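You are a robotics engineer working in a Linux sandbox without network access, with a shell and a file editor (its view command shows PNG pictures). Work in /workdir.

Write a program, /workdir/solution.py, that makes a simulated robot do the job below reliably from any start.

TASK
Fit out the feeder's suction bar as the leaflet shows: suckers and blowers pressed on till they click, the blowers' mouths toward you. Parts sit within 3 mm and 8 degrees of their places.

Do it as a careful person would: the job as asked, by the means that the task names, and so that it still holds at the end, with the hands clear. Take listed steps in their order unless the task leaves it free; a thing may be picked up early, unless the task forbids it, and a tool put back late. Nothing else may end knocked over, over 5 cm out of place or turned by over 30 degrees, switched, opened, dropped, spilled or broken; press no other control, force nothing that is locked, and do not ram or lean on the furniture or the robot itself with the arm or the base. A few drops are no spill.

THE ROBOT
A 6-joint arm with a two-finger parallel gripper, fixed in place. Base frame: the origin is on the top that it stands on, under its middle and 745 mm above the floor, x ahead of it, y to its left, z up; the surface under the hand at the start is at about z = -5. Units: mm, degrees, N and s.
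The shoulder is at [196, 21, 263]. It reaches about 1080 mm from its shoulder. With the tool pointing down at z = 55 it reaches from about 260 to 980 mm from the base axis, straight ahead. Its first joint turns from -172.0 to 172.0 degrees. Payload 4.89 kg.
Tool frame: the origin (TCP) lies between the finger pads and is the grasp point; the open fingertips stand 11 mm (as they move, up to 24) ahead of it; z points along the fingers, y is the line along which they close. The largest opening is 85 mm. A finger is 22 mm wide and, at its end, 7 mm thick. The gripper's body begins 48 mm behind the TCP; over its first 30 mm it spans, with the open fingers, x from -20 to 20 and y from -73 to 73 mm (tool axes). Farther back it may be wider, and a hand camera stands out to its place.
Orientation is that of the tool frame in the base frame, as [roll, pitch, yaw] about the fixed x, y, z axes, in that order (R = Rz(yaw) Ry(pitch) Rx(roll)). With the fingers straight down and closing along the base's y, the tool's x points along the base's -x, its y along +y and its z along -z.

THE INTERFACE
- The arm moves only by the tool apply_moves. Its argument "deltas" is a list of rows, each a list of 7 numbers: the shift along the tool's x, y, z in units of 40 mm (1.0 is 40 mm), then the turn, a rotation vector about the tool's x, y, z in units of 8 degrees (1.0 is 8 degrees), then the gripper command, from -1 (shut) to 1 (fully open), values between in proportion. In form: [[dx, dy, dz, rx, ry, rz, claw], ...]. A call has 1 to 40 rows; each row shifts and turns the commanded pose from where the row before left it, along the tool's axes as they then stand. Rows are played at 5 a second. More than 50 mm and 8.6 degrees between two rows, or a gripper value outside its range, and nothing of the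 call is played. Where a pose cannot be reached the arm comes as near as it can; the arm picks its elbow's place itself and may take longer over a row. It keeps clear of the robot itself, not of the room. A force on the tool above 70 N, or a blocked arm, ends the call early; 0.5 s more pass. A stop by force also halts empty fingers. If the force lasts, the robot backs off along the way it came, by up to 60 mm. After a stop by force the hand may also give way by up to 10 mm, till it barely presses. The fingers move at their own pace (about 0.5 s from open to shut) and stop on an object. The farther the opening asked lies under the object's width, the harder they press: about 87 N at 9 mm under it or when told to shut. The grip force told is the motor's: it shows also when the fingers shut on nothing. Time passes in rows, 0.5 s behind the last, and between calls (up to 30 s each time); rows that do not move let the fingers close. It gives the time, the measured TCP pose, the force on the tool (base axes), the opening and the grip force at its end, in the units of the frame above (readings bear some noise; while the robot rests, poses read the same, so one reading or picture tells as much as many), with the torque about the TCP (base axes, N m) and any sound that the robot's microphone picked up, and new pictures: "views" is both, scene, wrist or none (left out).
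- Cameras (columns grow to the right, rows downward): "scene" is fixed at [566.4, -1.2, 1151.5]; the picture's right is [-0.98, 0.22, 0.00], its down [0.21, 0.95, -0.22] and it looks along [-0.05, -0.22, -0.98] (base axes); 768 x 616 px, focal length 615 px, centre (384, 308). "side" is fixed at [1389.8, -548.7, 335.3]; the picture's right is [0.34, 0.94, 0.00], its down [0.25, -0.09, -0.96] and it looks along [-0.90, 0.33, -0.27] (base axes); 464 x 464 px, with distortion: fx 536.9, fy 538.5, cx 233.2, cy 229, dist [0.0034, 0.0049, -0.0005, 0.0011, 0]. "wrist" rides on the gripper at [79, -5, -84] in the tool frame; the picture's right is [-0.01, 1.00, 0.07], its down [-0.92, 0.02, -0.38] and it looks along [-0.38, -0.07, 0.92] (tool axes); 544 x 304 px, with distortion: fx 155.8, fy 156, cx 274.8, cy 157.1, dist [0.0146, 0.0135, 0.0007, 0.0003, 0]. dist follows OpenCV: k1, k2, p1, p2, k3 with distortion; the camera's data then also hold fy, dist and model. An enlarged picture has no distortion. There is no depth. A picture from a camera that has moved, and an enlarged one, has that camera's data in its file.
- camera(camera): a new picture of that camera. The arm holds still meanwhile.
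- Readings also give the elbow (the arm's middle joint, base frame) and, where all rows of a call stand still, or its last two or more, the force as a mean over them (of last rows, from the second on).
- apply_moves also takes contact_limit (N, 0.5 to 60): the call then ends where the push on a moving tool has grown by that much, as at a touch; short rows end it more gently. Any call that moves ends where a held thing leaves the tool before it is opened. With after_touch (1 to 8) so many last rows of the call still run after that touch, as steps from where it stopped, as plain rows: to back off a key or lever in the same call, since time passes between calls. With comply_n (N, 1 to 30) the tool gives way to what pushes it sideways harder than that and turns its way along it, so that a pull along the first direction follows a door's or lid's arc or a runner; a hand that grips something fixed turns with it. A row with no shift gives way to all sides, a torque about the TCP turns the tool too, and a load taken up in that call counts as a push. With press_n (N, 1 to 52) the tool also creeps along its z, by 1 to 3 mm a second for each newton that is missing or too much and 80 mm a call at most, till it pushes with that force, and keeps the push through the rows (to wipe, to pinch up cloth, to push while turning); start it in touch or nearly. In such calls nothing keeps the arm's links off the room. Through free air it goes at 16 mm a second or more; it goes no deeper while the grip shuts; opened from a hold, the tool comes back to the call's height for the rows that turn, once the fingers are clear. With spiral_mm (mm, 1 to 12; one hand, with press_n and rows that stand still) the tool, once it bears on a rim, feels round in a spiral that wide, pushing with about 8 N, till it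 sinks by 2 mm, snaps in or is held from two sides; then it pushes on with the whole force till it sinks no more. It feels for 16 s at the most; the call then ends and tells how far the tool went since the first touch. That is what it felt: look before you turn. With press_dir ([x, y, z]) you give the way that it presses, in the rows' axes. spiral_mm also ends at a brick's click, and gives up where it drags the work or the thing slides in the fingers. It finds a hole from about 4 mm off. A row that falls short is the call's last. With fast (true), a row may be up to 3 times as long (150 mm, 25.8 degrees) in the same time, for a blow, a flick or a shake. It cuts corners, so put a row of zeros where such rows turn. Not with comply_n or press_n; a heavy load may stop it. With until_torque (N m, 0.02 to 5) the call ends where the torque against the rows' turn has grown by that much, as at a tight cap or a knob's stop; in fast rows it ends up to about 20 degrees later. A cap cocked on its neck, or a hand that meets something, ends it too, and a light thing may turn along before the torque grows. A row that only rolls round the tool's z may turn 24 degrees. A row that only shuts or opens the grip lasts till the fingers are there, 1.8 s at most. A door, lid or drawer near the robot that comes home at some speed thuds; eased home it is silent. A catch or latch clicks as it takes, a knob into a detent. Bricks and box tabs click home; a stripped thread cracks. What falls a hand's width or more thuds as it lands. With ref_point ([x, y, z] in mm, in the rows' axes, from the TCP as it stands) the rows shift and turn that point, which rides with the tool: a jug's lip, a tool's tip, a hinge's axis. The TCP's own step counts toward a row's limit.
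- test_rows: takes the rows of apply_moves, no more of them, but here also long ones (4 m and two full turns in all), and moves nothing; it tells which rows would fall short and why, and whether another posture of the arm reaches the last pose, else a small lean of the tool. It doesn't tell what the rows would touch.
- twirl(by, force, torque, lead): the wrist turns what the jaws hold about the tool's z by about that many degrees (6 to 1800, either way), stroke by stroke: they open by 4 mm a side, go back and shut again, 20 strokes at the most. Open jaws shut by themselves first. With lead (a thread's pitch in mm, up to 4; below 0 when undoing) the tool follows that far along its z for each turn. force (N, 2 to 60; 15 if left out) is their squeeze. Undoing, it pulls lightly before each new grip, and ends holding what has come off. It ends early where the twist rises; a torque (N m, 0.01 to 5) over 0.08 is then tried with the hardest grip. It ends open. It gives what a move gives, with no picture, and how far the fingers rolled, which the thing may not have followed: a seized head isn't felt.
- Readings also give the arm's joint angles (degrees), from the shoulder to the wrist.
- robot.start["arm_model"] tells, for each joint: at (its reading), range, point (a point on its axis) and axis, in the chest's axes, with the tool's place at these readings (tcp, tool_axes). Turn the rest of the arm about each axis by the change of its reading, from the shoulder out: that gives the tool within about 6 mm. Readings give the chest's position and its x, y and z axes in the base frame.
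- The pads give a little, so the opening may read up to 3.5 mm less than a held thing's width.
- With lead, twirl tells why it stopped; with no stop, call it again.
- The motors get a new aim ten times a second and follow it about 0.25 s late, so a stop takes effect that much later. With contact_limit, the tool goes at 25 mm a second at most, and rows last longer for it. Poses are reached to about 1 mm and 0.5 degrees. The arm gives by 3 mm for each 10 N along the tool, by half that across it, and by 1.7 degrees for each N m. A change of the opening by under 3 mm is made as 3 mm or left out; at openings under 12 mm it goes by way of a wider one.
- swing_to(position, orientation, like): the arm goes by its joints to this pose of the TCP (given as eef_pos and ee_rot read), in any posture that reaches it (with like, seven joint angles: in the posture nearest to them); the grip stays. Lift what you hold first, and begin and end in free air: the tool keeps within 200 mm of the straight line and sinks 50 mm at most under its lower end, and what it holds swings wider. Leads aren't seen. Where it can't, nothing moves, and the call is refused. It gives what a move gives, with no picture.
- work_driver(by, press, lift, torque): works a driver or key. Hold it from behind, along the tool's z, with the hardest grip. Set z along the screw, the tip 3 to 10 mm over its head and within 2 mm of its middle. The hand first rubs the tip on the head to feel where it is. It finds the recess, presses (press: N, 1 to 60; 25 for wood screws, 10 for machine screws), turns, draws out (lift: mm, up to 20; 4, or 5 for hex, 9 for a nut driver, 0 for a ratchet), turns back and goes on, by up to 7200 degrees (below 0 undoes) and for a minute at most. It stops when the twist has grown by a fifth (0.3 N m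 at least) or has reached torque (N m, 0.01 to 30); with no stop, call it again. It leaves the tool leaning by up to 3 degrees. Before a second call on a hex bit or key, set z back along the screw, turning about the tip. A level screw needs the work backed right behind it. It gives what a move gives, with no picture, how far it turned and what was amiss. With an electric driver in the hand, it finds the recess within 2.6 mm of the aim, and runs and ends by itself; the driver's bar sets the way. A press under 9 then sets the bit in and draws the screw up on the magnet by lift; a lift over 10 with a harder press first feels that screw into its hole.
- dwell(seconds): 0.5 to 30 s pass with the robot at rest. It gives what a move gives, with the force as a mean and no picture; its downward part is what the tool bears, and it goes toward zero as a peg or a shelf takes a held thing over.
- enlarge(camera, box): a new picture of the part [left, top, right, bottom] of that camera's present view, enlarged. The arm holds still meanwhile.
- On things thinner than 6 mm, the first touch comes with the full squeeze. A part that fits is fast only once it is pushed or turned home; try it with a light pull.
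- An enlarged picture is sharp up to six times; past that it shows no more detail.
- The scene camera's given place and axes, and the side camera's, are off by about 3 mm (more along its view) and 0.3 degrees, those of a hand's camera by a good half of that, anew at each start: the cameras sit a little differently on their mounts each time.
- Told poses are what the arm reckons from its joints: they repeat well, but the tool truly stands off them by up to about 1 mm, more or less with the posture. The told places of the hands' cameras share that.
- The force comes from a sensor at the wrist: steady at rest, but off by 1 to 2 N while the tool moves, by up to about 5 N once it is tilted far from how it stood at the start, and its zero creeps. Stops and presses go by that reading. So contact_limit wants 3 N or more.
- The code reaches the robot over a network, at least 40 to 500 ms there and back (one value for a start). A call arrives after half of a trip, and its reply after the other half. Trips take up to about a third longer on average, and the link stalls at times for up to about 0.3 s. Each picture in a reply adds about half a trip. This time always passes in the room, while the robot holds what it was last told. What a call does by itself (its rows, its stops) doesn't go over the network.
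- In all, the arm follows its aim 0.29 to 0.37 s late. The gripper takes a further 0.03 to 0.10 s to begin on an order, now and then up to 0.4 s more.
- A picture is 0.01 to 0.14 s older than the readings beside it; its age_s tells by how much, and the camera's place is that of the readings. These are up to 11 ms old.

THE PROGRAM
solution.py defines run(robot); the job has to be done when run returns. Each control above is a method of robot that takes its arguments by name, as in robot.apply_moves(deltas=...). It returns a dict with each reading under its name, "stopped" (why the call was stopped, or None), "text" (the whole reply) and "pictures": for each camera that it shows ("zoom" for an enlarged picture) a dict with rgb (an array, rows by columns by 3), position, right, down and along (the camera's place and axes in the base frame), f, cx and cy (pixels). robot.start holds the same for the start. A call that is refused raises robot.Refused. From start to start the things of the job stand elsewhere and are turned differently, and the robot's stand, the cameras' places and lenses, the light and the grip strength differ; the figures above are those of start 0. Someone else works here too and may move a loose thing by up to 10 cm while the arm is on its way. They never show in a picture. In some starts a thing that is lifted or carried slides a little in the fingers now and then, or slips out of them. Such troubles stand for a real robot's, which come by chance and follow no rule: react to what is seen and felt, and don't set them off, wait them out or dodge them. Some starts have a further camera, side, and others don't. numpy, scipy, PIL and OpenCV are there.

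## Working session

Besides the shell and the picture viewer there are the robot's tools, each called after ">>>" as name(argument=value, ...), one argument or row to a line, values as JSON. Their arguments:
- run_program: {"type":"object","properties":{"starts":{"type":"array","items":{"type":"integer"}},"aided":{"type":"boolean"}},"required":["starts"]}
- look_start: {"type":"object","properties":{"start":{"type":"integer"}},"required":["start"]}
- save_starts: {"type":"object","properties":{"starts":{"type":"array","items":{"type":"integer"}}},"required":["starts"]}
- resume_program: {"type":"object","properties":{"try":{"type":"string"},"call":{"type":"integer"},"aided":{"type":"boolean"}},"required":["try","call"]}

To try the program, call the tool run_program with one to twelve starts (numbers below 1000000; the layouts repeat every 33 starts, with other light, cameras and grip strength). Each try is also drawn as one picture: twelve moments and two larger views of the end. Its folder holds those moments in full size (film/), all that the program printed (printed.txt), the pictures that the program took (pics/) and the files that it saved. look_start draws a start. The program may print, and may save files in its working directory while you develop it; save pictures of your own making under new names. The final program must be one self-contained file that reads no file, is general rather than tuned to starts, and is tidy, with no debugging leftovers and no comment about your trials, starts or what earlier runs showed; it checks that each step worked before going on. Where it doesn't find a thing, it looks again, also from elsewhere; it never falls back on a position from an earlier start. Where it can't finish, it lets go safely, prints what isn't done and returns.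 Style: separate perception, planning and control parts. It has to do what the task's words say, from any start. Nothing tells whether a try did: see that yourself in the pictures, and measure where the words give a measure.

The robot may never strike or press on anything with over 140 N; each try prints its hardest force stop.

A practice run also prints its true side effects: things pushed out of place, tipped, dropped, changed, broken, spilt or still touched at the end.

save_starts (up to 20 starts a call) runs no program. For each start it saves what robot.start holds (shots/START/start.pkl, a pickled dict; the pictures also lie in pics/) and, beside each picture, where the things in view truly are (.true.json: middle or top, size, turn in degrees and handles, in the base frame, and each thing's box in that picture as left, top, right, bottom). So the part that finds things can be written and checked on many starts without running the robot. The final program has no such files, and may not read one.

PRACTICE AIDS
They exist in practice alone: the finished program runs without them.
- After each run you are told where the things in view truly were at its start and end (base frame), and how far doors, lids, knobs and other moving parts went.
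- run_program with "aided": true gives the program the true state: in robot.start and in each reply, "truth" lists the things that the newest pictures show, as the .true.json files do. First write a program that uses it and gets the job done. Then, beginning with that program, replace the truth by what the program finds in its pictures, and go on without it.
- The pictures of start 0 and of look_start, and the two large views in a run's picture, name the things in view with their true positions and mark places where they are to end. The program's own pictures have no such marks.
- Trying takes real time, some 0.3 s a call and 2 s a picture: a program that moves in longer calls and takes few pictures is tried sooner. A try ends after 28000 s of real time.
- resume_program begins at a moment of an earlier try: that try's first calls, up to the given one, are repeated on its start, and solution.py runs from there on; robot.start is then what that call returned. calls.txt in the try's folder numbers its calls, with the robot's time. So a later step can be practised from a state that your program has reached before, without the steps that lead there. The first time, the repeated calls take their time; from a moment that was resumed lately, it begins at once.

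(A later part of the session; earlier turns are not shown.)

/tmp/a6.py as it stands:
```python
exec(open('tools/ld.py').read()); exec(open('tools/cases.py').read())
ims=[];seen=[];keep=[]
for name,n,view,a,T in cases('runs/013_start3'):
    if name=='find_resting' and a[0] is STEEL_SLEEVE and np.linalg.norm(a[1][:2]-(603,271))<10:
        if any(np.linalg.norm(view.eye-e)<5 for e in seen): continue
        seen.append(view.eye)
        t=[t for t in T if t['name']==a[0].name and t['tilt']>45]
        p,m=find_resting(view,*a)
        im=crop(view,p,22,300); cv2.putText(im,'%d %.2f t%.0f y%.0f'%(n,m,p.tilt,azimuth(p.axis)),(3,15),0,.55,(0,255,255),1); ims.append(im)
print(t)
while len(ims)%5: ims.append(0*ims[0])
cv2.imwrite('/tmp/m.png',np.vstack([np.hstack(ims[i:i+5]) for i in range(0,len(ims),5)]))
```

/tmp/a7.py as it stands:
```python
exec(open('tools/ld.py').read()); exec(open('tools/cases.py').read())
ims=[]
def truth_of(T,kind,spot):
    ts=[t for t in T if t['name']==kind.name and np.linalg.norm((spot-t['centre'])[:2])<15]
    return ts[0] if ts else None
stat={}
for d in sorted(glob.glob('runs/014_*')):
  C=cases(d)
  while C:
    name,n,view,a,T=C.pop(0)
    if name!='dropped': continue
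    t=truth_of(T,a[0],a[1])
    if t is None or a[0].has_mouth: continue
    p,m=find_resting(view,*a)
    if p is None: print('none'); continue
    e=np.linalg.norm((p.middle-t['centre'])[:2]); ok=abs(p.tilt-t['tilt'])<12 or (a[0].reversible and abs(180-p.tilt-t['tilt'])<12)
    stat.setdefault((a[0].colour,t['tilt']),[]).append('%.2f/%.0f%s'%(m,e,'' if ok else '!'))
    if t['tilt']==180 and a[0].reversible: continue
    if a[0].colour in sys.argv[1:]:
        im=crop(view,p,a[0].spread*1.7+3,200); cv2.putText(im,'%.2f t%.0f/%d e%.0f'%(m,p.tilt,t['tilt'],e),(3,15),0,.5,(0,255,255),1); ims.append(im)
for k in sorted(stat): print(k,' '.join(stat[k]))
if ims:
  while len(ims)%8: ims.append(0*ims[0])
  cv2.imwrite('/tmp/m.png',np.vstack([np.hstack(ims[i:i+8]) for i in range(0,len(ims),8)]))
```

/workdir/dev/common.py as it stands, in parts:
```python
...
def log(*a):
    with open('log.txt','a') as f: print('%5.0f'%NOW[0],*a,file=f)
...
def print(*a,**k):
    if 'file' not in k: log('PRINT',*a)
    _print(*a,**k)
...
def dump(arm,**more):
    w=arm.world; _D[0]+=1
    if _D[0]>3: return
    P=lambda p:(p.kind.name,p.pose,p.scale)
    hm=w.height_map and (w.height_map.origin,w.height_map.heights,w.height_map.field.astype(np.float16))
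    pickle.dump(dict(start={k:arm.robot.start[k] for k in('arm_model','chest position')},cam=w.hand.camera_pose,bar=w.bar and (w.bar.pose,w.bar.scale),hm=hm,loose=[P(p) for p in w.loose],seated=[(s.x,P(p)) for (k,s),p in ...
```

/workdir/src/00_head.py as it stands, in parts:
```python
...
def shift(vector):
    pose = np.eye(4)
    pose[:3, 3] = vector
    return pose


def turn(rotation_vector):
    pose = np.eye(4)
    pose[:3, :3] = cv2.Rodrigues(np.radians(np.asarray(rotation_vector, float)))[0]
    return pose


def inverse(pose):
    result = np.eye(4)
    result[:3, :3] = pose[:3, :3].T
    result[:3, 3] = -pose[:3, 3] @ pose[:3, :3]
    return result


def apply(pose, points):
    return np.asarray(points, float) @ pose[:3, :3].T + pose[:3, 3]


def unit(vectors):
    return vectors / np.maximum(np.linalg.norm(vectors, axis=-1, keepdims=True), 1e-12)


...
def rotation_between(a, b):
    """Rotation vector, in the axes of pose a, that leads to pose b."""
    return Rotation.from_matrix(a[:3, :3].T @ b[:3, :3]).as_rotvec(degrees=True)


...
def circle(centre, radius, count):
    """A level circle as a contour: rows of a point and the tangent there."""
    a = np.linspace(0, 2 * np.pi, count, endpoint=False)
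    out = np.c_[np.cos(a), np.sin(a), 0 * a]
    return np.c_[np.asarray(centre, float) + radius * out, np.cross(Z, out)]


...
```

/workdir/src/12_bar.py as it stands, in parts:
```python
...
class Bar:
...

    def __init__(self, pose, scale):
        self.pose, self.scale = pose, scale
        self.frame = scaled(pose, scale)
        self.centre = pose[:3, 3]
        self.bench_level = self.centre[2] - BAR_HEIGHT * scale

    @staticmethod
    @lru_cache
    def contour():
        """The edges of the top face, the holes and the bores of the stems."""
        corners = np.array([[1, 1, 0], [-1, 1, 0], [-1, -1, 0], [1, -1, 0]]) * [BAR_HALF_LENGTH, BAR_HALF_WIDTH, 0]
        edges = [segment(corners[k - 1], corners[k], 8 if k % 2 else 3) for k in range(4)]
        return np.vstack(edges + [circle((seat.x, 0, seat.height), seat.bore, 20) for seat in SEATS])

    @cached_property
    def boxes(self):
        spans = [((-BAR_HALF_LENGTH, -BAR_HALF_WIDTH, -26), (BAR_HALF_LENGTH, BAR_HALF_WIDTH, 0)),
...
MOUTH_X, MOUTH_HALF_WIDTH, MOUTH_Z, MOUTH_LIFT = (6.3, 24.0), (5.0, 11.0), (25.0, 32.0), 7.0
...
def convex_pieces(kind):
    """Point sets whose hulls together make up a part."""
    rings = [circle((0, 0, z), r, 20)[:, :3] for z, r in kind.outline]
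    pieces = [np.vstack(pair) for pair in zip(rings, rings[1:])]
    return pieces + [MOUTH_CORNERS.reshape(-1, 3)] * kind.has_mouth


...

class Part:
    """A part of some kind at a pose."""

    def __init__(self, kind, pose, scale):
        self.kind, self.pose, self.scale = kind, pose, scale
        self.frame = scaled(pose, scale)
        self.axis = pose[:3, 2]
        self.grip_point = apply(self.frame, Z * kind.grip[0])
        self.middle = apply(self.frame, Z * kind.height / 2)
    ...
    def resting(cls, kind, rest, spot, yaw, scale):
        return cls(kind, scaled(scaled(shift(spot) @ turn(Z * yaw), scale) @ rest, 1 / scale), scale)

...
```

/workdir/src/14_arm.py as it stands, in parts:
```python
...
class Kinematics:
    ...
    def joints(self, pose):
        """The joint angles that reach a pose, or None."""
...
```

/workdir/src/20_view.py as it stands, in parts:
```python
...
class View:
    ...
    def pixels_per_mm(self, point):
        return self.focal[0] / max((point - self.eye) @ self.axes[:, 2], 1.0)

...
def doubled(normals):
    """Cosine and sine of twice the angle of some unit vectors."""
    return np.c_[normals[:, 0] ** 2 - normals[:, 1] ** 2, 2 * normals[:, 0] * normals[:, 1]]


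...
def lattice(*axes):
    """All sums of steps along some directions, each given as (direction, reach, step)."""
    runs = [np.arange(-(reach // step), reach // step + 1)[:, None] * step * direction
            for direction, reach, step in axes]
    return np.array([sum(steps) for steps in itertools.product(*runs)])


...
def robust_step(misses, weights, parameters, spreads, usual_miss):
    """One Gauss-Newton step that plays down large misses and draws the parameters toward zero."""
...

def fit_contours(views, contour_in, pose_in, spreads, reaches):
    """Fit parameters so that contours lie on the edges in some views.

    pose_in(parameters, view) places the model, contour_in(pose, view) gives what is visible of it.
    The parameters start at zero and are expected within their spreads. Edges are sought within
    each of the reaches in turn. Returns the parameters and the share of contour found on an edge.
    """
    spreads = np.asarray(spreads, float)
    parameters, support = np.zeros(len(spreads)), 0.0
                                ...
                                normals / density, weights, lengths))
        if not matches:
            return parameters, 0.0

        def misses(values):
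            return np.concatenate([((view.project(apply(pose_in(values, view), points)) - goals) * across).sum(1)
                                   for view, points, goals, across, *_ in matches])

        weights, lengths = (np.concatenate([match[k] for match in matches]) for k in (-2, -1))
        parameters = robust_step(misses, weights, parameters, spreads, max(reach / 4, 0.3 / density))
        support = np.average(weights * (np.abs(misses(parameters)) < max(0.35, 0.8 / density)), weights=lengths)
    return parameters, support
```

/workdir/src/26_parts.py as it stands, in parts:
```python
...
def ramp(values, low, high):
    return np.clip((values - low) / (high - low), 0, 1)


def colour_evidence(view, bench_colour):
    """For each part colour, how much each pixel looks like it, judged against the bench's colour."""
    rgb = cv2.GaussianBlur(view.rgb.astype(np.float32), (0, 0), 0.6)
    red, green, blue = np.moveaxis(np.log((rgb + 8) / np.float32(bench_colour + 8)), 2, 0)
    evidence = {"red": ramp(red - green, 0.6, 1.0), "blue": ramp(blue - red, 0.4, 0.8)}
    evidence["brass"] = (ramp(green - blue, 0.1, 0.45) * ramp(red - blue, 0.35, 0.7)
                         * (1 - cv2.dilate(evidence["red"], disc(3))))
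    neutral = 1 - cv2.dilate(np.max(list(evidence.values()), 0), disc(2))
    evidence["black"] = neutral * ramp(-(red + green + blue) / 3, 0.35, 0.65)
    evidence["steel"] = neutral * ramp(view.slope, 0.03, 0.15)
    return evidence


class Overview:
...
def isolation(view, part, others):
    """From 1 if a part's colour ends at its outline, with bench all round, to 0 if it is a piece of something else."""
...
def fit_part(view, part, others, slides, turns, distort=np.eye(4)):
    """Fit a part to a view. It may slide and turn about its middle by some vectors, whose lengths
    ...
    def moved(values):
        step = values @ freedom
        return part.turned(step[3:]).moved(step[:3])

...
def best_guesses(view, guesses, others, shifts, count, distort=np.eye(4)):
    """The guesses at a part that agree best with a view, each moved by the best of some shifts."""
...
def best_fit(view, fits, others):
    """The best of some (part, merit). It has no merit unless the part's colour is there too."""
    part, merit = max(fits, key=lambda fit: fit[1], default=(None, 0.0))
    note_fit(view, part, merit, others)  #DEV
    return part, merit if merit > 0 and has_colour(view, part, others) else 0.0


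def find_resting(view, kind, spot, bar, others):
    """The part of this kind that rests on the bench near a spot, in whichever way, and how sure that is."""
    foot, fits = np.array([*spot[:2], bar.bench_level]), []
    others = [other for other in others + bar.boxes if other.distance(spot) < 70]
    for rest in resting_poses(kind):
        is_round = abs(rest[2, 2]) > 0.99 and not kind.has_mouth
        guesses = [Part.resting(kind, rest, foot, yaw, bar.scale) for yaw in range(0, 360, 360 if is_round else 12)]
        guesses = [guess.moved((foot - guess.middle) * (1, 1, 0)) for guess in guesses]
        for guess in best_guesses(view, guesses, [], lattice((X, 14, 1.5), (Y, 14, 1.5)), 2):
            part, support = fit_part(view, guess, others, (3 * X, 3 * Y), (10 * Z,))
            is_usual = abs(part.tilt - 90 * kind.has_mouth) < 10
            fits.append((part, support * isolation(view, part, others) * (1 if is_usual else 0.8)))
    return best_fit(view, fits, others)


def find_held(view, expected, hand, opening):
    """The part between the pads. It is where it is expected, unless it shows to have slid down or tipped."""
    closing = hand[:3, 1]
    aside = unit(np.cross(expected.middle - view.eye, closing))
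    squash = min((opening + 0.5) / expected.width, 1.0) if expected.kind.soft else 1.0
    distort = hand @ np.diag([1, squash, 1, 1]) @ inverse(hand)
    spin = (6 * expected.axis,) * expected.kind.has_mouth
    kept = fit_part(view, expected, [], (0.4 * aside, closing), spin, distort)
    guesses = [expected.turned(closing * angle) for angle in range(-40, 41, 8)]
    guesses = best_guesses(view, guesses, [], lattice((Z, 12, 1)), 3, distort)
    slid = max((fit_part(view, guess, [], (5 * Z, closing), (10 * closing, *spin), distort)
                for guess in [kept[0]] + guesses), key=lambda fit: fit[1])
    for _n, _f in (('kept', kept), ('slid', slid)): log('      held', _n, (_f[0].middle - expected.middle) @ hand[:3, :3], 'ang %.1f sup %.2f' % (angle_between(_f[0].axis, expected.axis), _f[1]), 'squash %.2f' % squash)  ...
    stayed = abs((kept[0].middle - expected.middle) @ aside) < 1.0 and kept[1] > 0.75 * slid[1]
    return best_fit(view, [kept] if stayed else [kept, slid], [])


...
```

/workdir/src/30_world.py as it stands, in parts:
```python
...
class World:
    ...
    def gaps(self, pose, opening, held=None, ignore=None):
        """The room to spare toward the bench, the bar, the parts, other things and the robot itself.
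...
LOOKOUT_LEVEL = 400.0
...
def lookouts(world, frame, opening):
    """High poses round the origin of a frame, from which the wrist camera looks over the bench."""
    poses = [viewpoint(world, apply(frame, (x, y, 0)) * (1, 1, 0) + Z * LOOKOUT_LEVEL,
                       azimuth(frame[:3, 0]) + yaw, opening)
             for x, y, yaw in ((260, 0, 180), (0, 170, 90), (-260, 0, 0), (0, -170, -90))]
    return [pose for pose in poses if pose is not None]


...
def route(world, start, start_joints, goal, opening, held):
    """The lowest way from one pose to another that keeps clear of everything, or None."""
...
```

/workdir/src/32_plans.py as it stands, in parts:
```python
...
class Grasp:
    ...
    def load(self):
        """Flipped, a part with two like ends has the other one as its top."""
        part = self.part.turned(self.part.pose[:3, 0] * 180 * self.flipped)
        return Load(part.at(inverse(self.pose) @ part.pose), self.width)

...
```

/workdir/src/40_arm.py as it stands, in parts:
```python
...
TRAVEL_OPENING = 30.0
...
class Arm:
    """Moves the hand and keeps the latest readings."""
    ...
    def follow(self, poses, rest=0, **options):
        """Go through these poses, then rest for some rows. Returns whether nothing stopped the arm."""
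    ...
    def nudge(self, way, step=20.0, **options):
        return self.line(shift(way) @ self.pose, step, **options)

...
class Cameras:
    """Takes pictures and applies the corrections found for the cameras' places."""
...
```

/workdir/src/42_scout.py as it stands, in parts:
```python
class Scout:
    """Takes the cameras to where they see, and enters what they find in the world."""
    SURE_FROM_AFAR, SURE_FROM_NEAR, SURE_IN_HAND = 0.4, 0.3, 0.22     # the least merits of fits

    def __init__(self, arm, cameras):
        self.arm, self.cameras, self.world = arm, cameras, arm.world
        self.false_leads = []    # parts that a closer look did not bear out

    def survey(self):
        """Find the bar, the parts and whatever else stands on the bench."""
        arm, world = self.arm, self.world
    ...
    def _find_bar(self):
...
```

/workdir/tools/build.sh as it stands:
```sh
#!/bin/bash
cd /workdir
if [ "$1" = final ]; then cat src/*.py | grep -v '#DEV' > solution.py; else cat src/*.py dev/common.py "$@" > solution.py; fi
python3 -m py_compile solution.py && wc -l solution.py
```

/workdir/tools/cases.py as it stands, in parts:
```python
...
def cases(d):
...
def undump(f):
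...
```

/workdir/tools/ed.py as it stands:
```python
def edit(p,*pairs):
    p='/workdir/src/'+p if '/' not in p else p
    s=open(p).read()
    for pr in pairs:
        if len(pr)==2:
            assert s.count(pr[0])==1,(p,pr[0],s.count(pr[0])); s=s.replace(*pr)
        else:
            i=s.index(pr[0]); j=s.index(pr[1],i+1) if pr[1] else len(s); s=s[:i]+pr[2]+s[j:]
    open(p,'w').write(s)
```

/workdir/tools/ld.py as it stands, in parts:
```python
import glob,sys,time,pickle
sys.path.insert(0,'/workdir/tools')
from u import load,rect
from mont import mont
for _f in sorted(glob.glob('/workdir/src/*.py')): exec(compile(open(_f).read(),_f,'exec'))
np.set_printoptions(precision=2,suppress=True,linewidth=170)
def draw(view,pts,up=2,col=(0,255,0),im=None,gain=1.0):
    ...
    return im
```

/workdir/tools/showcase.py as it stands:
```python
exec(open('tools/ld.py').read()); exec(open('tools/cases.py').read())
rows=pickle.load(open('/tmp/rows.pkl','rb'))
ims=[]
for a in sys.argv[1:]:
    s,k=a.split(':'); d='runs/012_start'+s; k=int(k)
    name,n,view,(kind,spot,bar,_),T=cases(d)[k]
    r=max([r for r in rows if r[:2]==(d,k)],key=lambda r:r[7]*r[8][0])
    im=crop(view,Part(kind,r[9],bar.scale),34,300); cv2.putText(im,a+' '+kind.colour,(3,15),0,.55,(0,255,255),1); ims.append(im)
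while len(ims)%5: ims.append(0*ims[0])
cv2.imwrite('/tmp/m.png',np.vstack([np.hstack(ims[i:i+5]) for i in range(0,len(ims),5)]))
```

```bash
cd /workdir && python3 - <<'E'
exec(open('/workdir/tools/ed.py').read())
edit('12_bar.py',('''@lru_cache
def resting_poses''','class Part:','''def resting_pose(kind, rotation):
    """A part that is turned so and touches a level top, its grip band over the origin."""
    pose = rotation @ shift(-Z * kind.grip[0])
    return shift(-Z * apply(pose, np.vstack(convex_pieces(kind)))[:, 2].min()) @ pose


@lru_cache
def resting_poses(kind):
    """The steady ways in which a part can rest."""
    turns = [turn(Y * kind.lying_tilt)]
    if kind.has_mouth:
        turns = [turns[0] @ turn(Z * side * (90 + MOUTH_LIFT)) for side in (1, -1)]
    else:
        turns.insert(0, np.eye(4))
    if not kind.reversible:
        turns.append(turn(Y * 180))
    return [resting_pose(kind, rotation) for rotation in turns]


'''))
edit('26_parts.py',('''    for rest in resting_poses(kind):''','def find_held','''    teetering = [resting_pose(kind, turn(Y * kind.lying_tilt / 2))] * kind.soft
    for rest in resting_poses(kind) + teetering:
        is_round = abs(rest[2, 2]) > 0.99 and not kind.has_mouth
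        guesses = [Part.resting(kind, rest, foot, yaw, bar.scale) for yaw in range(0, 360, 360 if is_round else 12)]
        guesses = [guess.moved((foot - guess.middle) * (1, 1, 0)) for guess in guesses]
        for guess in best_guesses(view, guesses, others, lattice((X, 14, 1.5), (Y, 14, 1.5)), 3):
            turns = (10 * Z,) + (6 * unit(np.cross(Z, guess.axis)),) * (kind.soft and not is_round)
            part, support = fit_part(view, guess, others, (3 * X, 3 * Y), turns)
            is_usual = abs(part.tilt - 90 * kind.has_mouth) < 1
            fits.append((part, support * isolation(view, part, others) * (1 if is_usual else 0.9)))
    return best_fit(view, fits, others)


'''))
E
cat > /tmp/a8.py <<'E'
exec(open('tools/ld.py').read()); exec(open('tools/cases.py').read())
rows=[]
for d in sys.argv[2:]:
    C=cases(d); TT={(t['name'],tuple(t['centre'])):t for c in C for t in c[4]}
    for k in range(len(C)):
        name,n,view,(kind,spot,bar,_),T=C[k]; C[k]=None
        ts=[t for t in TT.values() if t['name']==kind.name]
        near=min([np.linalg.norm((spot-t['centre'])[:2]) for t in ts])<25
        p,m=find_resting(view,kind,spot,bar,[])
        if p is None: continue
        c=apply(p.frame,(8,0,10)) if kind.has_mouth else p.middle
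        ok=any(np.linalg.norm(c-t['centre'])<8 and abs(p.tilt-t['tilt'])<10 for t in ts)
        rows.append((d,k,kind.colour,view.size[0],round(p.tilt),near,ok,m,[1],p.pose,view.pixels_per_mm(p.middle)))
pickle.dump(rows,open(sys.argv[1],'wb'))
E
cat > /tmp/a9.py <<'E'
import pickle,numpy as np
np.set_printoptions(precision=2,suppress=True,linewidth=200)
rows=pickle.load(open('/tmp/f1.pkl','rb'))+pickle.load(open('/tmp/f2.pkl','rb')); pickle.dump(rows,open('/tmp/rows.pkl','wb'))
for cam in (768,544):
  for col in('brass','steel','black','blue','red'):
    R=sorted([r for r in rows if r[2]==col and r[3]==cam],key=lambda r:r[7])
    print(cam,col,'true',np.array([r[7] for r in R if r[5]][:4]),'wrong',[(r[0][14:],r[1],r[4]) for r in R if r[5] and not r[6]],'false',['%s:%d %.2f'%(r[0][14:],r[1],r[7]) for r in R if not r[5]][::-1][:3])
E
export OMP_NUM_THREADS=1 OPENBLAS_NUM_THREADS=1; time (python3 /tmp/a8.py /tmp/f1.pkl runs/012_start{1,2,3,6} & python3 /tmp/a8.py /tmp/f2.pkl runs/012_start{8,9,11,13}; wait); python3 /tmp/a9.py;  python3 /tmp/a7.py & python3 /tmp/a6.py; wait
```

```text
768 brass true [0.   0.   0.49 0.52] wrong [] false ['1:1 0.18', '1:35 0.17', '6:2 0.02']
768 steel true [0.44 0.47 0.51 0.52] wrong [] false ['11:7 0.18', '13:38 0.16', '13:49 0.00']
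768 black true [0.78 0.78 0.82 0.83] wrong [] false ['6:14 0.11', '8:9 0.07', '11:48 0.05']
768 blue true [0.72 0.81 0.83 0.83] wrong [] false ['11:32 0.00', '9:34 0.00', '8:34 0.00']
768 red true [0.6  0.61 0.62 0.63] wrong [] false []
544 brass true [0.39 0.39 0.46 0.46] wrong [] false ['1:21 0.01', '1:20 0.01', '13:52 0.00']
544 steel true [0.43 0.45 0.53 0.54] wrong [] false ['13:53 0.34', '8:54 0.31', '11:35 0.25']
544 black true [0.38 0.41 0.45 0.49] wrong [] false ['13:25 0.31', '11:23 0.18', '11:25 0.13']
544 blue true [0.6  0.69 0.71 0.74] wrong [] false ['9:44 0.05', '13:59 0.00', '13:37 0.00']
544 red true [0.44 0.45 0.45 0.46] wrong [] false []
[{'name': 'short steel sleeve', 'centre': [603.0, 271.0, 6.0], 'size': [18.0, 18.0, 16.0], 'yaw': 53.0, 'tilt': 90, 'foot_top_z': [-4.0, 16.0]}]
none
('black', 26) 0.43/2 0.22/1 0.24/1
('black', 60) 0.48/2 0.59/1 0.30/0 0.11/1 0.47/2 0.51/2 0.55/1 0.43/2 0.52/2 0.50/2 0.47/2 0.65/1 0.39/1 0.48/1 0.59/2 0.49/1 0.44/0
('black', 180) 0.75/1 0.76/2 0.62/0 0.63/1 0.77/3 0.75/1 0.48/1 0.64/1
('blue', 68) 0.61/1 0.19/2 0.58/1 0.53/1 0.43/0 0.00/20! 0.17/0
('blue', 69) 0.63/3 0.60/1 0.54/0 0.67/1 0.67/1 0.67/1 0.52/1
('brass', 90) 0.59/2 0.65/3 0.68/2 0.62/1 0.71/1 0.72/3 0.80/0 0.78/1 0.59/2 0.62/2 0.57/2 0.74/1 0.66/1 0.45/1 0.61/1 0.67/1
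('steel', 90) 0.51/4 0.62/0 0.69/1 0.49/1 0.41/1 0.70/1
real	1m35.607s
user	3m5.039s
sys	0m1.420s
```

View /tmp/m.png

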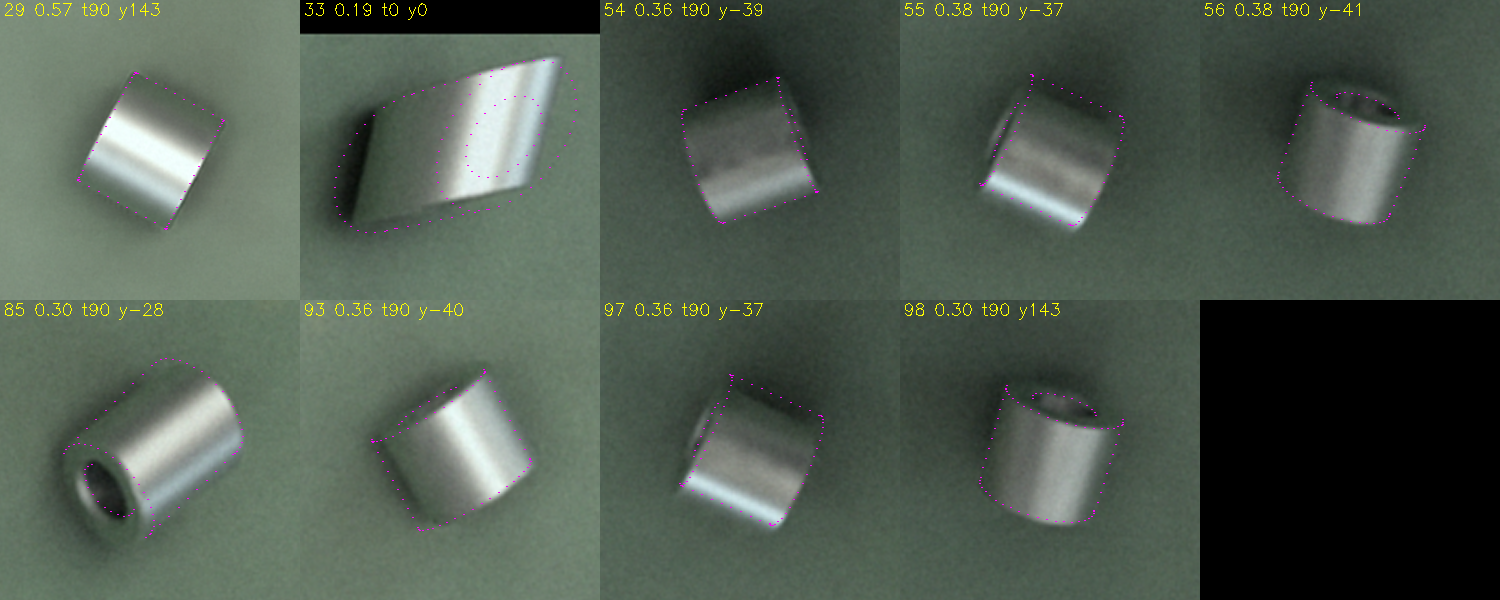

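```bash
cd /workdir && A=$(python3 -c "
import pickle
print(' '.join('%s:%d'%(r[0][14:],r[1]) for r in pickle.load(open('/tmp/rows.pkl','rb')) if r[5] and r[7]==0))"); python3 tools/showcase.py $A 13:53 8:54 13:25
```

```text
(no output)
```

View /tmp/m.png

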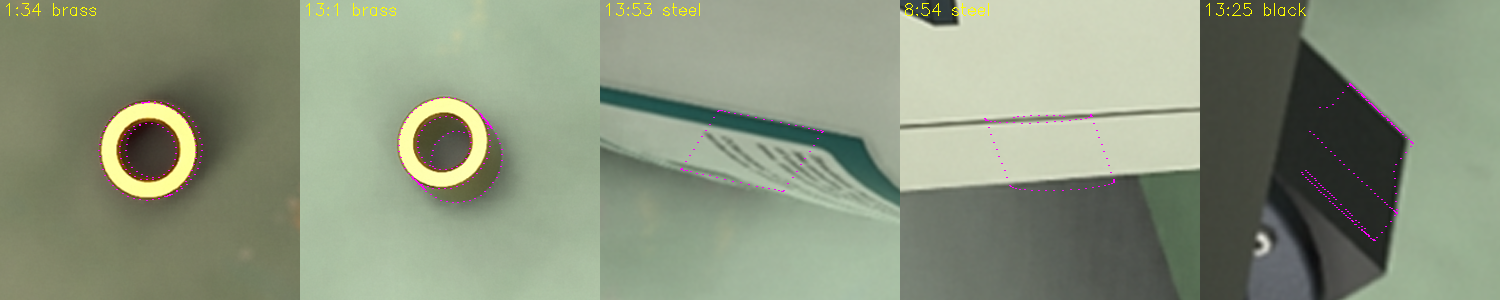

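```bash
cd /workdir && python3 - <<'E'
exec(open('/workdir/tools/ed.py').read())
edit('26_parts.py',('''    evidence["brass"] = (ramp(green - blue, 0.1, 0.45) * ramp(red - blue, 0.35, 0.7)
''','''    glaring_yellow = ramp(rgb[..., :2].min(2), 235, 248) * ramp(rgb[..., 1] - rgb[..., 2], 35, 60)
    evidence["brass"] = (np.maximum(ramp(green - blue, 0.1, 0.45) * ramp(red - blue, 0.35, 0.7), glaring_yellow)
'''))
edit('20_view.py',('''        weights, lengths = (np''','''    return parameters, support

''','''        normals, weights, lengths = (np.concatenate([match[k] for match in matches]) for k in (3, 4, 5))
        parameters = robust_step(misses, weights, parameters, spreads, max(reach / 4, 0.3 / density))
        support = share_found(weights * (np.abs(misses(parameters)) < max(0.35, 0.8 / density)), normals, lengths)
'''),
('def fit_contours','''def share_found(found, normals, lengths):
    """The share of a contour that was found, less if its edges of some one direction were not."""
    facing = 1.01 + doubled(unit(normals)) @ circle((0, 0, 0), 1, 8)[:, :2].T
    least = min(np.average(found, weights=lengths * column) for column in facing.T)
    return (np.average(found, weights=lengths) + least) / 2


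def fit_contours'''))
edit('42_scout.py',('0.4, 0.3, 0.22','0.36, 0.23, 0.2'))
E
export OMP_NUM_THREADS=1 OPENBLAS_NUM_THREADS=1; (python3 /tmp/a8.py /tmp/f1.pkl runs/012_start{1,2,3,6} & python3 /tmp/a8.py /tmp/f2.pkl runs/012_start{8,9,11,13}; wait); python3 /tmp/a9.py
cat > /tmp/a10.py <<'E'
exec(open('tools/ld.py').read()); exec(open('tools/cases.py').read())
for f in sys.argv[1:]:
    w,D=undump(f); held=D['load'] and D['load'].part
    print(f,'start',D['pose'][:3,3],D['pose'][:3,2],'goal',D['goal'][:3,3],D['goal'][:3,2])
    for nm,p in(('start',D['pose']),('goal',D['goal'])):
        print('  ',nm,' '.join(str(w.gaps(shift(Z*h)@p,D['span'],held).round().astype(int)) for h in (0,30,60,120,200,300)))
E
python3 /tmp/a10.py runs/013_start1/dump*.pkl runs/014_start35/dump*.pkl; head -c 1500 runs/014_start5/calls.txt
```

```text
768 brass true [0.38 0.45 0.48 0.52] wrong [] false ['1:1 0.18', '1:35 0.15', '6:2 0.01']
768 steel true [0.4  0.44 0.47 0.48] wrong [] false ['11:7 0.17', '13:38 0.10', '13:49 0.00']
768 black true [0.76 0.77 0.8  0.82] wrong [] false ['6:14 0.08', '8:9 0.05', '11:48 0.05']
768 blue true [0.69 0.79 0.8  0.82] wrong [] false ['11:32 0.00', '9:34 0.00', '8:34 0.00']
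768 red true [0.56 0.6  0.61 0.62] wrong [] false []
544 brass true [0.34 0.37 0.42 0.43] wrong [] false ['1:21 0.01', '1:20 0.01', '13:52 0.00']
544 steel true [0.38 0.42 0.5  0.5 ] wrong [] false ['13:53 0.19', '8:54 0.16', '11:35 0.16']
544 black true [0.34 0.4  0.43 0.47] wrong [('8', 42, 22)] false ['13:25 0.21', '11:23 0.13', '11:25 0.08']
544 blue true [0.58 0.68 0.69 0.71] wrong [] false ['9:44 0.04', '13:59 0.00', '13:37 0.00']
544 red true [0.38 0.4  0.4  0.43] wrong [] false []
runs/013_start1/dump1.pkl start [-198.   438.6  136. ] [ 0.01 -0.   -1.  ] goal [524.3  -94.02 400.  ] [ 0.  0. -1.]
   start [14 14 14 -1 20] [14 14 14  1 20] [14 14 14  2 20] [14 14 14 15 20] [14 14 14 30 20] [14 14 14 35 20]
   goal [14 14 14 35 20] [14 14 14 35 20] [14 14 14 35 20] [14 14 14 35 20] [14 14 14 35 20] [14 14 14 35 20]
runs/013_start1/dump2.pkl start [-194.6  438.   138.4] [ 0. -0. -1.] goal [-195.    438.45  135.98] [-0.  0. -1.]
   start [14 14 14  3 20] [14 14 14  5 20] [14 14 14  5 20] [14 14 14 17 20] [14 14 14 34 20] [14 14 14 35 20]
   goal [14 14 14  3 20] [14 14 14  4 20] [14 14 14  5 20] [14 14 14 16 20] [14 14 14 32 20] [14 14 14 35 20]
runs/013_start1/dump3.pkl start [-197.8  439.2  135.5] [ 0. -0. -1.] goal [819.06 -37.62 135.98] [-0.  0. -1.]
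   start [14 14 14  1 20] [14 14 14  2 20] [14 14 14  3 20] [14 14 14 16 20] [14 14 14 31 20] [14 14 14 35 20]
   goal [14 14 14 20 20] [14 14 14 20 20] [14 14 14 20 20] [14 14 14 25 20] [14 14 14 35 20] [14 14 14 35 20]
runs/014_start35/dump1.pkl start [ 329.5 -469.6   67.1] [-0.36 -0.48 -0.8 ] goal [-138.34 -555.74  113.88] [-0.59 -0.   -0.81]
   start [14 14 14 10 20] [14 14 14  8 20] [14 14 14  5 20] [14 14 14  2 20] [14 14 14 13 20] [14 14 14 35 20]
   goal [ 14  14  14  35 -10] [ 14  14  14  35 -14] [ 14  14  14  35 -14] [ 14  14  14  35 -14] [ 14  14  14  35 -14] [ 14  14  14  35 -14]
runs/014_start35/dump2.pkl start [ 329.6 -469.8   67. ] [-0.36 -0.48 -0.8 ] goal [ 120.07 -415.77   76.46] [-0.16  0.06 -0.98]
   start [14 14 14 10 20] [14 14 14  8 20] [14 14 14  5 20] [14 14 14  2 20] [14 14 14 18 20] [14 14 14 35 20]
   goal [14 14 14 35 20] [14 14 14 35 20] [14 14 14 35 20] [14 14 14 35 20] [14 14 14 35 20] [14 14 14 35 20]
runs/014_start35/dump3.pkl start [ 329.6 -469.8   67. ] [-0.36 -0.48 -0.8 ] goal [ 169.69 -564.7    82.81] [ 0. -0. -1.]
   start [14 14 14 10 20] [14 14 14 10 20] [14 14 14  6 20] [14 14 14  3 20] [14 14 14 22 20] [14 14 14 35 20]
   goal [14 14 14 35 20] [14 14 14 35 20] [14 14 14 35 20] [14 14 14 35 20] [14 14 14 35 20] [14 14 14 35 20]
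1 2.1 s apply_moves
2 2.1 s camera
3 2.2 s camera
4 2.7 s enlarge
5 2.9 s camera
6 3.0 s camera
7 8.1 s apply_moves
8 14.4 s apply_moves
9 14.5 s camera
10 14.5 s camera
11 17.8 s apply_moves
12 17.9 s camera
13 18.0 s camera
14 21.1 s apply_moves
15 21.1 s camera
16 21.2 s camera
17 28.9 s apply_moves
18 28.9 s enlarge
19 30.6 s apply_moves
20 30.6 s enlarge
21 36.4 s apply_moves
22 36.4 s enlarge
23 38.1 s apply_moves
24 38.2 s enlarge
25 39.9 s apply_moves
26 42.1 s apply_moves
27 45.0 s apply_moves
28 46.2 s apply_moves
29 46.7 s camera
30 47.0 s enlarge
31 47.3 s enlarge
32 47.7 s enlarge
33 48.2 s enlarge
34 48.7 s enlarge
35 49.2 s enlarge
36 49.7 s enlarge
37 50.1 s enlarge
38 50.6 s enlarge
39 51.4 s enlarge
40 52.3 s enlarge
41 52.7 s enlarge
42 53.0 s enlarge
43 53.3 s enlarge
44 53.7 s camera
45 53.8 s enlarge
46 54.2 s enlarge
47 54.6 s enlarge
48 54.9 s enlarge
49 55.3 s enlarge
50 58.8 s apply_moves
51 58.8 s camera
52 59.1 s enlarge
53 66.6 s apply_moves
54 66.6 s enlarge
55 69.9 s apply_moves
56 70.0 s enlarge
57 73.4 s apply_moves
58 73.5 s enlarge
59 75.1 s apply_moves
60 81.2 s apply_moves
61 81.2 s enlarge
62 82.3 s apply_moves
63 85.1 s apply_moves
64 86.0 s apply_moves
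65 86.8 s apply_moves
66 88.2 s apply_moves
67 89.5 s apply_moves
68 92.8 s apply_moves
69 94.3 s apply_moves
70 95.7 s apply_moves
71 99.2 s apply_moves
72 99.3 s enlarge
73 100.5 s apply_moves
74 103.1 s apply_moves
75 103.9 s apply_moves
76 104.8 s apply_moves
77 105.6 s apply_moves
78
```

```bash
cd /workdir && python3 - <<'E'
import pickle
D=pickle.load(open('runs/013_start1/dump2.pkl','rb')); print(D['start']['arm_model']['range'],D['joints'])
E
cat > dev/short.py <<'E'
def run(robot):
    arm = Arm(robot); cams=Cameras(robot, arm); scout = Scout(arm, cams); world=arm.world
    arm.asked_opening = TRAVEL_OPENING
    arm.nudge(Z * max(LOOKOUT_LEVEL - arm.position[2], 0), 30)
    world.bar = scout._find_bar()
    for goal in lookouts(world, world.bar.pose, TRAVEL_OPENING):
        poses=route(world,arm.pose,arm.joints,goal,30,None)
        rows = [np.r_[apply(inverse(a), b[:3, 3]) / 40, rotation_between(a, b) / 8,0].tolist() for a, b in zip([arm.pose] + poses, poses)]
        r=robot.test_rows(deltas=rows[:40])
        g=[world.gaps(p,30)[4] for p in poses]
        arm.follow(poses)
        log(len(rows),goal[:3,3],arm.position,'J',world.kinematics.joints(goal),arm.joints,'gaps',np.array(g).round())
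        log({k:(v if k!='text' else v[:700]) for k,v in r.items() if k!='pictures'})
E
tools/build.sh dev/short.py
```

```text
[[-170.0, 170.0], [-95.0, 112.0], [0.0, 0.0], [2.0, 164.0], [-66.0, 273.0], [-170.0, 170.0], [-175.0, 175.0]] [104.8  17.  120.5 137.4  90.  -63. ]
2219 solution.py
```

>>> run_program(
  starts=[5,12],
  aided=true,
)

```text
start 5: the program ran to its end; ended at 21 s after 12 calls; force stops 0; side effects: none; picture: runs/015_start5/film.png
truly, at the start (base frame, mm): long brass sleeve middle [106.0, -372.0, 5.0], turned 165.0 degrees; short steel sleeve middle [634.0, -462.0, 0.0], turned 75.0 degrees; long brass sleeve middle [755.0, -490.0, 5.0], turned -169.0 degrees; short steel sleeve middle [402.0, -274.0, 0.0], turned 51.0 degrees; big black sucker middle [222.0, -307.0, 3.0], turned 175.0 degrees; small blue sucker middle [571.0, -616.0, 3.0], turned -133.0 degrees; red blower middle [678.0, -221.0, 1.0], turned -29.0 degrees; big black sucker middle [385.0, -180.0, 3.0], turned -82.0 degrees; small blue sucker middle [481.0, -462.0, 3.0], turned 173.0 degrees; red blower middle [604.0, -438.0, 1.0], turned 141.0 degrees; leaflet middle [443.0, 5.0, 116.0], turned -9.0 degrees; drilled block middle [814.0, -280.0, 1.0], turned -47.0 degrees; feeder spares pack middle [950.0, -84.0, 21.0], turned 15.0 degrees
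truly, at the end (base frame, mm): long brass sleeve middle [106.0, -372.0, 5.0], turned 165.0 degrees; short steel sleeve middle [634.0, -462.0, 0.0], turned 75.0 degrees; long brass sleeve middle [755.0, -490.0, 5.0], turned -169.0 degrees; short steel sleeve middle [402.0, -274.0, 0.0], turned 51.0 degrees; big black sucker middle [222.0, -307.0, 3.0], turned 175.0 degrees; small blue sucker middle [571.0, -616.0, 3.0], turned -133.0 degrees; red blower middle [678.0, -221.0, 1.0], turned -29.0 degrees; big black sucker middle [385.0, -180.0, 3.0], turned -82.0 degrees; small blue sucker middle [481.0, -462.0, 3.0], turned 173.0 degrees; red blower middle [604.0, -438.0, 1.0], turned 141.0 degrees; leaflet middle [443.0, 5.0, 116.0], turned -9.0 degrees

start 12: the program ran to its end; ended at 25 s after 12 calls; force stops 0; side effects: none; picture: runs/015_start12/film.png
truly, at the start (base frame, mm): long brass sleeve middle [1004.0, -38.0, 3.0], turned 165.0 degrees; short steel sleeve middle [731.0, 51.0, -1.0], turned -21.0 degrees; long brass sleeve middle [364.0, -125.0, 3.0], turned 113.0 degrees; short steel sleeve middle [231.0, -285.0, -1.0], turned -90.0 degrees; big black sucker middle [960.0, 54.0, 1.0], turned -42.0 degrees; small blue sucker middle [479.0, -247.0, 1.0], turned 153.0 degrees; red blower middle [845.0, 41.0, -1.0], turned -79.0 degrees; big black sucker middle [737.0, -118.0, 1.0], turned -174.0 degrees; small blue sucker middle [504.0, -178.0, 1.0], turned -169.0 degrees; red blower middle [593.0, 8.0, -1.0], turned 5.0 degrees; leaflet middle [617.0, 195.0, 120.0], turned 19.0 degrees; drier bottle middle [309.0, 35.0, 102.0], turned -11.0 degrees; drilled block middle [837.0, 93.0, 0.0], turned 14.0 degrees
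truly, at the end (base frame, mm): long brass sleeve middle [1004.0, -38.0, 3.0], turned 165.0 degrees; short steel sleeve middle [731.0, 51.0, -1.0], turned -21.0 degrees; long brass sleeve middle [364.0, -125.0, 3.0], turned 113.0 degrees; short steel sleeve middle [231.0, -285.0, -1.0], turned -90.0 degrees; big black sucker middle [960.0, 54.0, 1.0], turned -42.0 degrees; small blue sucker middle [479.0, -247.0, 1.0], turned 153.0 degrees; red blower middle [845.0, 41.0, -1.0], turned -79.0 degrees; big black sucker middle [737.0, -118.0, 1.0], turned -174.0 degrees; small blue sucker middle [504.0, -178.0, 1.0], turned -169.0 degrees; red blower middle [593.0, 8.0, -1.0], turned 5.0 degrees
```

```bash
cd /workdir && cut -c1-900 runs/015_*/log.txt
```

```text
    2 bar scene [575.4 -76.6  39.6] scale 0.927 support 0.82
    7 7 [819.8 -15.9 400. ] [819.6 -16.  399.3] J [-11.3  37.4  46.6  84.   90.  -24.8] [-11.3  37.6  46.2  83.6  90.2 -24.8] gaps [20. 20. 20. 20. 20. 20. 20.]
    7 {'stopped': None, 'text': 'every row is in reach', 'every row is in reach': '', 'truth': [{'name': 'long brass sleeve', 'centre': [1004.0, -38.0, 3.0], 'size': [21.0, 21.0, 24.0], 'yaw': 165.0, 'tilt': 0, 'foot_top_z': [-9.0, 15.0]}, {'name': 'short steel sleeve', 'centre': [731.0, 51.0, -1.0], 'size': [17.0, 17.0, 15.0], 'yaw': -21.0, 'tilt': 0, 'foot_top_z': [-9.0, 6.0]}, {'name': 'long brass sleeve', 'centre': [364.0, -125.0, 3.0], 'size': [21.0, 21.0, 24.0], 'yaw': 113.0, 'tilt': 0, 'foot_top_z': [-9.0, 15.0]}, {'name': 'short steel sleeve', 'centre': [231.0, -285.0, -1.0], 'size': [17.0, 17.0, 15.0], 'yaw': -90.0, 'tilt': 0, 'foot_top_z': [-9.0, 6.0]}, {'name': 'big black sucker', 'centre': [960.0, 54.0, 1.0], 'size': [34.0, 34.0, 21.0], 'yaw': -42.0, 'tilt': 0, 'foot_top_z': [-9.0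, 12.0]}, {'name': 'small blue sucker', 'centre': [479.0, -247.0, 1.0], 'size': [26.0, 26.0, 21.0
   11 13 [535.8  88.7 400. ] [535.9  89.7 398.9] J [ -5.5  -3.3 100.   96.7  90.   71. ] [ -5.4  -3.5 100.4  97.3  90.   71.1] gaps [20. 20. 20. 20. 20. 20. 20. 20. 20. 20. 20. 20. 20.]
   11 {'stopped': None, 'text': 'every row is in reach', 'every row is in reach': '', 'truth': [{'name': 'long brass sleeve', 'centre': [1004.0, -38.0, 3.0], 'size': [21.0, 21.0, 24.0], 'yaw': 165.0, 'tilt': 0, 'foot_top_z': [-9.0, 15.0]}, {'name': 'short steel sleeve', 'centre': [731.0, 51.0, -1.0], 'size': [17.0, 17.0, 15.0], 'yaw': -21.0, 'tilt': 0, 'foot_top_z': [-9.0, 6.0]}, {'name': 'long brass sleeve', 'centre': [364.0, -125.0, 3.0], 'size': [21.0, 21.0, 24.0], 'yaw': 113.0, 'tilt': 0, 'foot_top_z': [-9.0, 15.0]}, {'name': 'short steel sleeve', 'centre': [231.0, -285.0, -1.0], 'size': [17.0, 17.0, 15.0], 'yaw': -90.0, 'tilt': 0, 'foot_top_z': [-9.0, 6.0]}, {'name': 'big black sucker', 'centre': [960.0, 54.0, 1.0], 'size': [34.0, 34.0, 21.0], 'yaw': -42.0, 'tilt': 0, 'foot_top_z': [-9.0, 12.0]}, {'name': 'small blue sucker', 'centre': [479.0, -247.0, 1.0], 'size': [26.0, 26.0, 21.0
   16    !! [] stopped in row 13: the arm was blocked; the commanded pose is now the measured one
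   16 13 [ 352.5 -152.8  400. ] [ 363.4 -146.1  401. ] J [-51.5 -26.6 116.8  90.2  90.  115. ] [-49.5 -25.3 115.8  90.   89.6 112.7] gaps [20. 20. 20. 20. 20. 20. 20. 20. 20. 20. 20. 20. 20.]
   16 {'stopped': None, 'text': 'every row is in reach', 'every row is in reach': '', 'truth': [{'name': 'long brass sleeve', 'centre': [1004.0, -38.0, 3.0], 'size': [21.0, 21.0, 24.0], 'yaw': 165.0, 'tilt': 0, 'foot_top_z': [-9.0, 15.0]}, {'name': 'short steel sleeve', 'centre': [731.0, 51.0, -1.0], 'size': [17.0, 17.0, 15.0], 'yaw': -21.0, 'tilt': 0, 'foot_top_z': [-9.0, 6.0]}, {'name': 'long brass sleeve', 'centre': [364.0, -125.0, 3.0], 'size': [21.0, 21.0, 24.0], 'yaw': 113.0, 'tilt': 0, 'foot_top_z': [-9.0, 15.0]}, {'name': 'short steel sleeve', 'centre': [231.0, -285.0, -1.0], 'size': [17.0, 17.0, 15.0], 'yaw': -90.0, 'tilt': 0, 'foot_top_z': [-9.0, 6.0]}, {'name': 'big black sucker', 'centre': [960.0, 54.0, 1.0], 'size': [34.0, 34.0, 21.0], 'yaw': -42.0, 'tilt': 0, 'foot_top_z': [-9.0, 12.0]}, {'name': 'small blue sucker', 'centre': [479.0, -247.0, 1.0], 'size': [26.0, 26.0, 21.0
   24 36 [ 615.  -241.9  400. ] [ 613.9 -242.5  399.9] J [ -36.3   13.6   81.5   95.    90.  -139.8] [ -36.3   13.5   81.5   95.    90.3 -139.5] gaps [20. 20. 20. 20. 20. 20. 20. 20. 20. 20. 20. 20. 20. 20. 20. 20. 20. 20. 20. 20. 20. 20. 20. 20. 20. 20. 20. 20. 20. 20. 20. 20. 20. 20. 20. 20.]
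   24 {'stopped': None, 'text': 'every row is in reach', 'every row is in reach': '', 'truth': [{'name': 'long brass sleeve', 'centre': [1004.0, -38.0, 3.0], 'size': [21.0, 21.0, 24.0], 'yaw': 165.0, 'tilt': 0, 'foot_top_z': [-9.0, 15.0]}, {'name': 'short steel sleeve', 'centre': [731.0, 51.0, -1.0], 'size': [17.0, 17.0, 15.0], 'yaw': -21.0, 'tilt': 0, 'foot_top_z': [-9.0, 6.0]}, {'name': 'long brass sleeve', 'centre': [364.0, -125.0, 3.0], 'size': [21.0, 21.0, 24.0], 'yaw': 113.0, 'tilt': 0, 'foot_top_z': [-9.0, 15.0]}, {'name': 'short steel sleeve', 'centre': [231.0, -285.0, -1.0], 'size': [17.0, 17.0, 15.0], 'yaw': -90.0, 'tilt': 0, 'foot_top_z': [-9.0, 6.0]}, {'name': 'big black sucker', 'centre': [960.0, 54.0, 1.0], 'size': [34.0, 34.0, 21.0], 'yaw': -42.0, 'tilt': 0, 'foot_top_z': [-9.0, 12.0]}, {'name': 'small blue sucker', 'centre': [479.0, -247.0, 1.0], 'size': [26.0, 26.0, 21.0
    2 bar scene [ 449.3 -334.4   39.6] scale 0.988 support 0.81
    8    !! [] stopped in row 19: the arm was blocked (upper arm on something outside); the commanded pos
    8 26 [ 204.2 -296.   400. ] [ 346.6 -308.7  418.7] J [-88.  -26.6 116.8  90.1  90.  104.5] [-65.9 -12.7 105.1  92.5  89.5  59.8] gaps [20. 20. 20. 20. 20. 20. 20. 20. 20. 20. 20. 20. 20. 20. 20. 20. 20. 20. 20. 20. 20. 20. 20. 20. 20. 20.]
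    8 {'stopped': None, 'text': 'every row is in reach', 'every row is in reach': '', 'truth': [{'name': 'long brass sleeve', 'centre': [106.0, -372.0, 5.0], 'size': [22.0, 22.0, 26.0], 'yaw': 165.0, 'tilt': 0, 'foot_top_z': [-8.0, 18.0]}, {'name': 'short steel sleeve', 'centre': [634.0, -462.0, 0.0], 'size': [18.0, 18.0, 16.0], 'yaw': 75.0, 'tilt': 0, 'foot_top_z': [-8.0, 8.0]}, {'name': 'long brass sleeve', 'centre': [755.0, -490.0, 5.0], 'size': [22.0, 22.0, 26.0], 'yaw': -169.0, 'tilt': 0, 'foot_top_z': [-8.0, 18.0]}, {'name': 'short steel sleeve', 'centre': [402.0, -274.0, 0.0], 'size': [18.0, 18.0, 16.0], 'yaw': 51.0, 'tilt': 0, 'foot_top_z': [-8.0, 8.0]}, {'name': 'big black sucker', 'centre': [222.0, -307.0, 3.0], 'size': [36.0, 36.0, 22.0], 'yaw': 175.0, 'tilt': 0, 'foot_top_z': [-8.0, 14.0]}, {'name': 'small blue sucker', 'centre': [571.0, -616.0, 3.0], 'size': [28.0, 28.0, 22.
   14 28 [ 412.4 -500.4  400. ] [ 412.5 -500.1  400. ] J [ -67.5   14.6   80.1   94.7   90.  -145. ] [ -67.5   14.6   80.1   94.5   89.9 -145. ] gaps [20. 20. 20. 20. 20. 20. 20. 20. 20. 20. 20. 20. 20. 20. 20. 20. 20. 20. 20. 20. 20. 20. 20. 20. 20. 20. 20. 20.]
   14 {'stopped': None, 'text': 'every row is in reach', 'every row is in reach': '', 'truth': [{'name': 'long brass sleeve', 'centre': [106.0, -372.0, 5.0], 'size': [22.0, 22.0, 26.0], 'yaw': 165.0, 'tilt': 0, 'foot_top_z': [-8.0, 18.0]}, {'name': 'short steel sleeve', 'centre': [634.0, -462.0, 0.0], 'size': [18.0, 18.0, 16.0], 'yaw': 75.0, 'tilt': 0, 'foot_top_z': [-8.0, 8.0]}, {'name': 'long brass sleeve', 'centre': [755.0, -490.0, 5.0], 'size': [22.0, 22.0, 26.0], 'yaw': -169.0, 'tilt': 0, 'foot_top_z': [-8.0, 18.0]}, {'name': 'short steel sleeve', 'centre': [402.0, -274.0, 0.0], 'size': [18.0, 18.0, 16.0], 'yaw': 51.0, 'tilt':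 0, 'foot_top_z': [-8.0, 8.0]}, {'name': 'big black sucker', 'centre': [222.0, -307.0, 3.0], 'size': [36.0, 36.0, 22.0], 'yaw': 175.0, 'tilt': 0, 'foot_top_z': [-8.0, 14.0]}, {'name': 'small blue sucker', 'centre': [571.0, -616.0, 3.0], 'size': [28.0, 28.0, 22.
   18 13 [ 703.1 -390.8  400. ] [ 703.1 -390.4  399.2] J [-41.6  36.1  48.7  84.8  90.  -29.1] [-41.4  36.   49.   85.1  90.3 -28.7] gaps [20. 20. 20. 20. 20. 20. 20. 20. 20. 20. 20. 20. 20.]
   18 {'stopped': None, 'text': 'every row is in reach', 'every row is in reach': '', 'truth': [{'name': 'long brass sleeve', 'centre': [106.0, -372.0, 5.0], 'size': [22.0, 22.0, 26.0], 'yaw': 165.0, 'tilt': 0, 'foot_top_z': [-8.0, 18.0]}, {'name': 'short steel sleeve', 'centre': [634.0, -462.0, 0.0], 'size': [18.0, 18.0, 16.0], 'yaw': 75.0, 'tilt': 0, 'foot_top_z': [-8.0, 8.0]}, {'name': 'long brass sleeve', 'centre': [755.0, -490.0, 5.0], 'size': [22.0, 22.0, 26.0], 'yaw': -169.0, 'tilt': 0, 'foot_top_z': [-8.0, 18.0]}, {'name': 'short steel sleeve', 'centre': [402.0, -274.0, 0.0], 'size': [18.0, 18.0, 16.0], 'yaw': 51.0, 'tilt': 0, 'foot_top_z': [-8.0, 8.0]}, {'name': 'big black sucker', 'centre': [222.0, -307.0, 3.0], 'size': [36.0, 36.0, 22.0], 'yaw': 175.0, 'tilt': 0, 'foot_top_z': [-8.0, 14.0]}, {'name': 'small blue sucker', 'centre': [571.0, -616.0, 3.0], 'size': [28.0, 28.0, 22.
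   21 12 [ 486.2 -168.4  400. ] [ 485.6 -169.2  399.8] J [-38.7  -6.9 103.2  96.3  90.   63.9] [-38.7  -7.  103.3  96.3  90.   63.9] gaps [20. 20. 20. 20. 20. 20. 20. 20. 20. 20. 20. 20.]
   21 {'stopped': None, 'text': 'every row is in reach', 'every row is in reach': '', 'truth': [{'name': 'long brass sleeve', 'centre': [106.0, -372.0, 5.0], 'size': [22.0, 22.0, 26.0], 'yaw': 165.0, 'tilt': 0, 'foot_top_z': [-8.0, 18.0]}, {'name': 'short steel sleeve', 'centre': [634.0, -462.0, 0.0], 'size': [18.0, 18.0, 16.0], 'yaw': 75.0, 'tilt': 0, 'foot_top_z': [-8.0, 8.0]}, {'name': 'long brass sleeve', 'centre': [755.0, -490.0, 5.0], 'size': [22.0, 22.0, 26.0], 'yaw': -169.0, 'tilt': 0, 'foot_top_z': [-8.0, 18.0]}, {'name': 'short steel sleeve', 'centre': [402.0, -274.0, 0.0], 'size': [18.0, 18.0, 16.0], 'yaw': 51.0, 'tilt': 0, 'foot_top_z': [-8.0, 8.0]}, {'name': 'big black sucker', 'centre': [222.0, -307.0, 3.0], 'size': [36.0, 36.0, 22.0], 'yaw': 175.0, 'tilt': 0, 'foot_top_z': [-8.0, 14.0]}, {'name': 'small blue sucker', 'centre': [571.0, -616.0, 3.0], 'size': [28.0, 28.0, 22.
```

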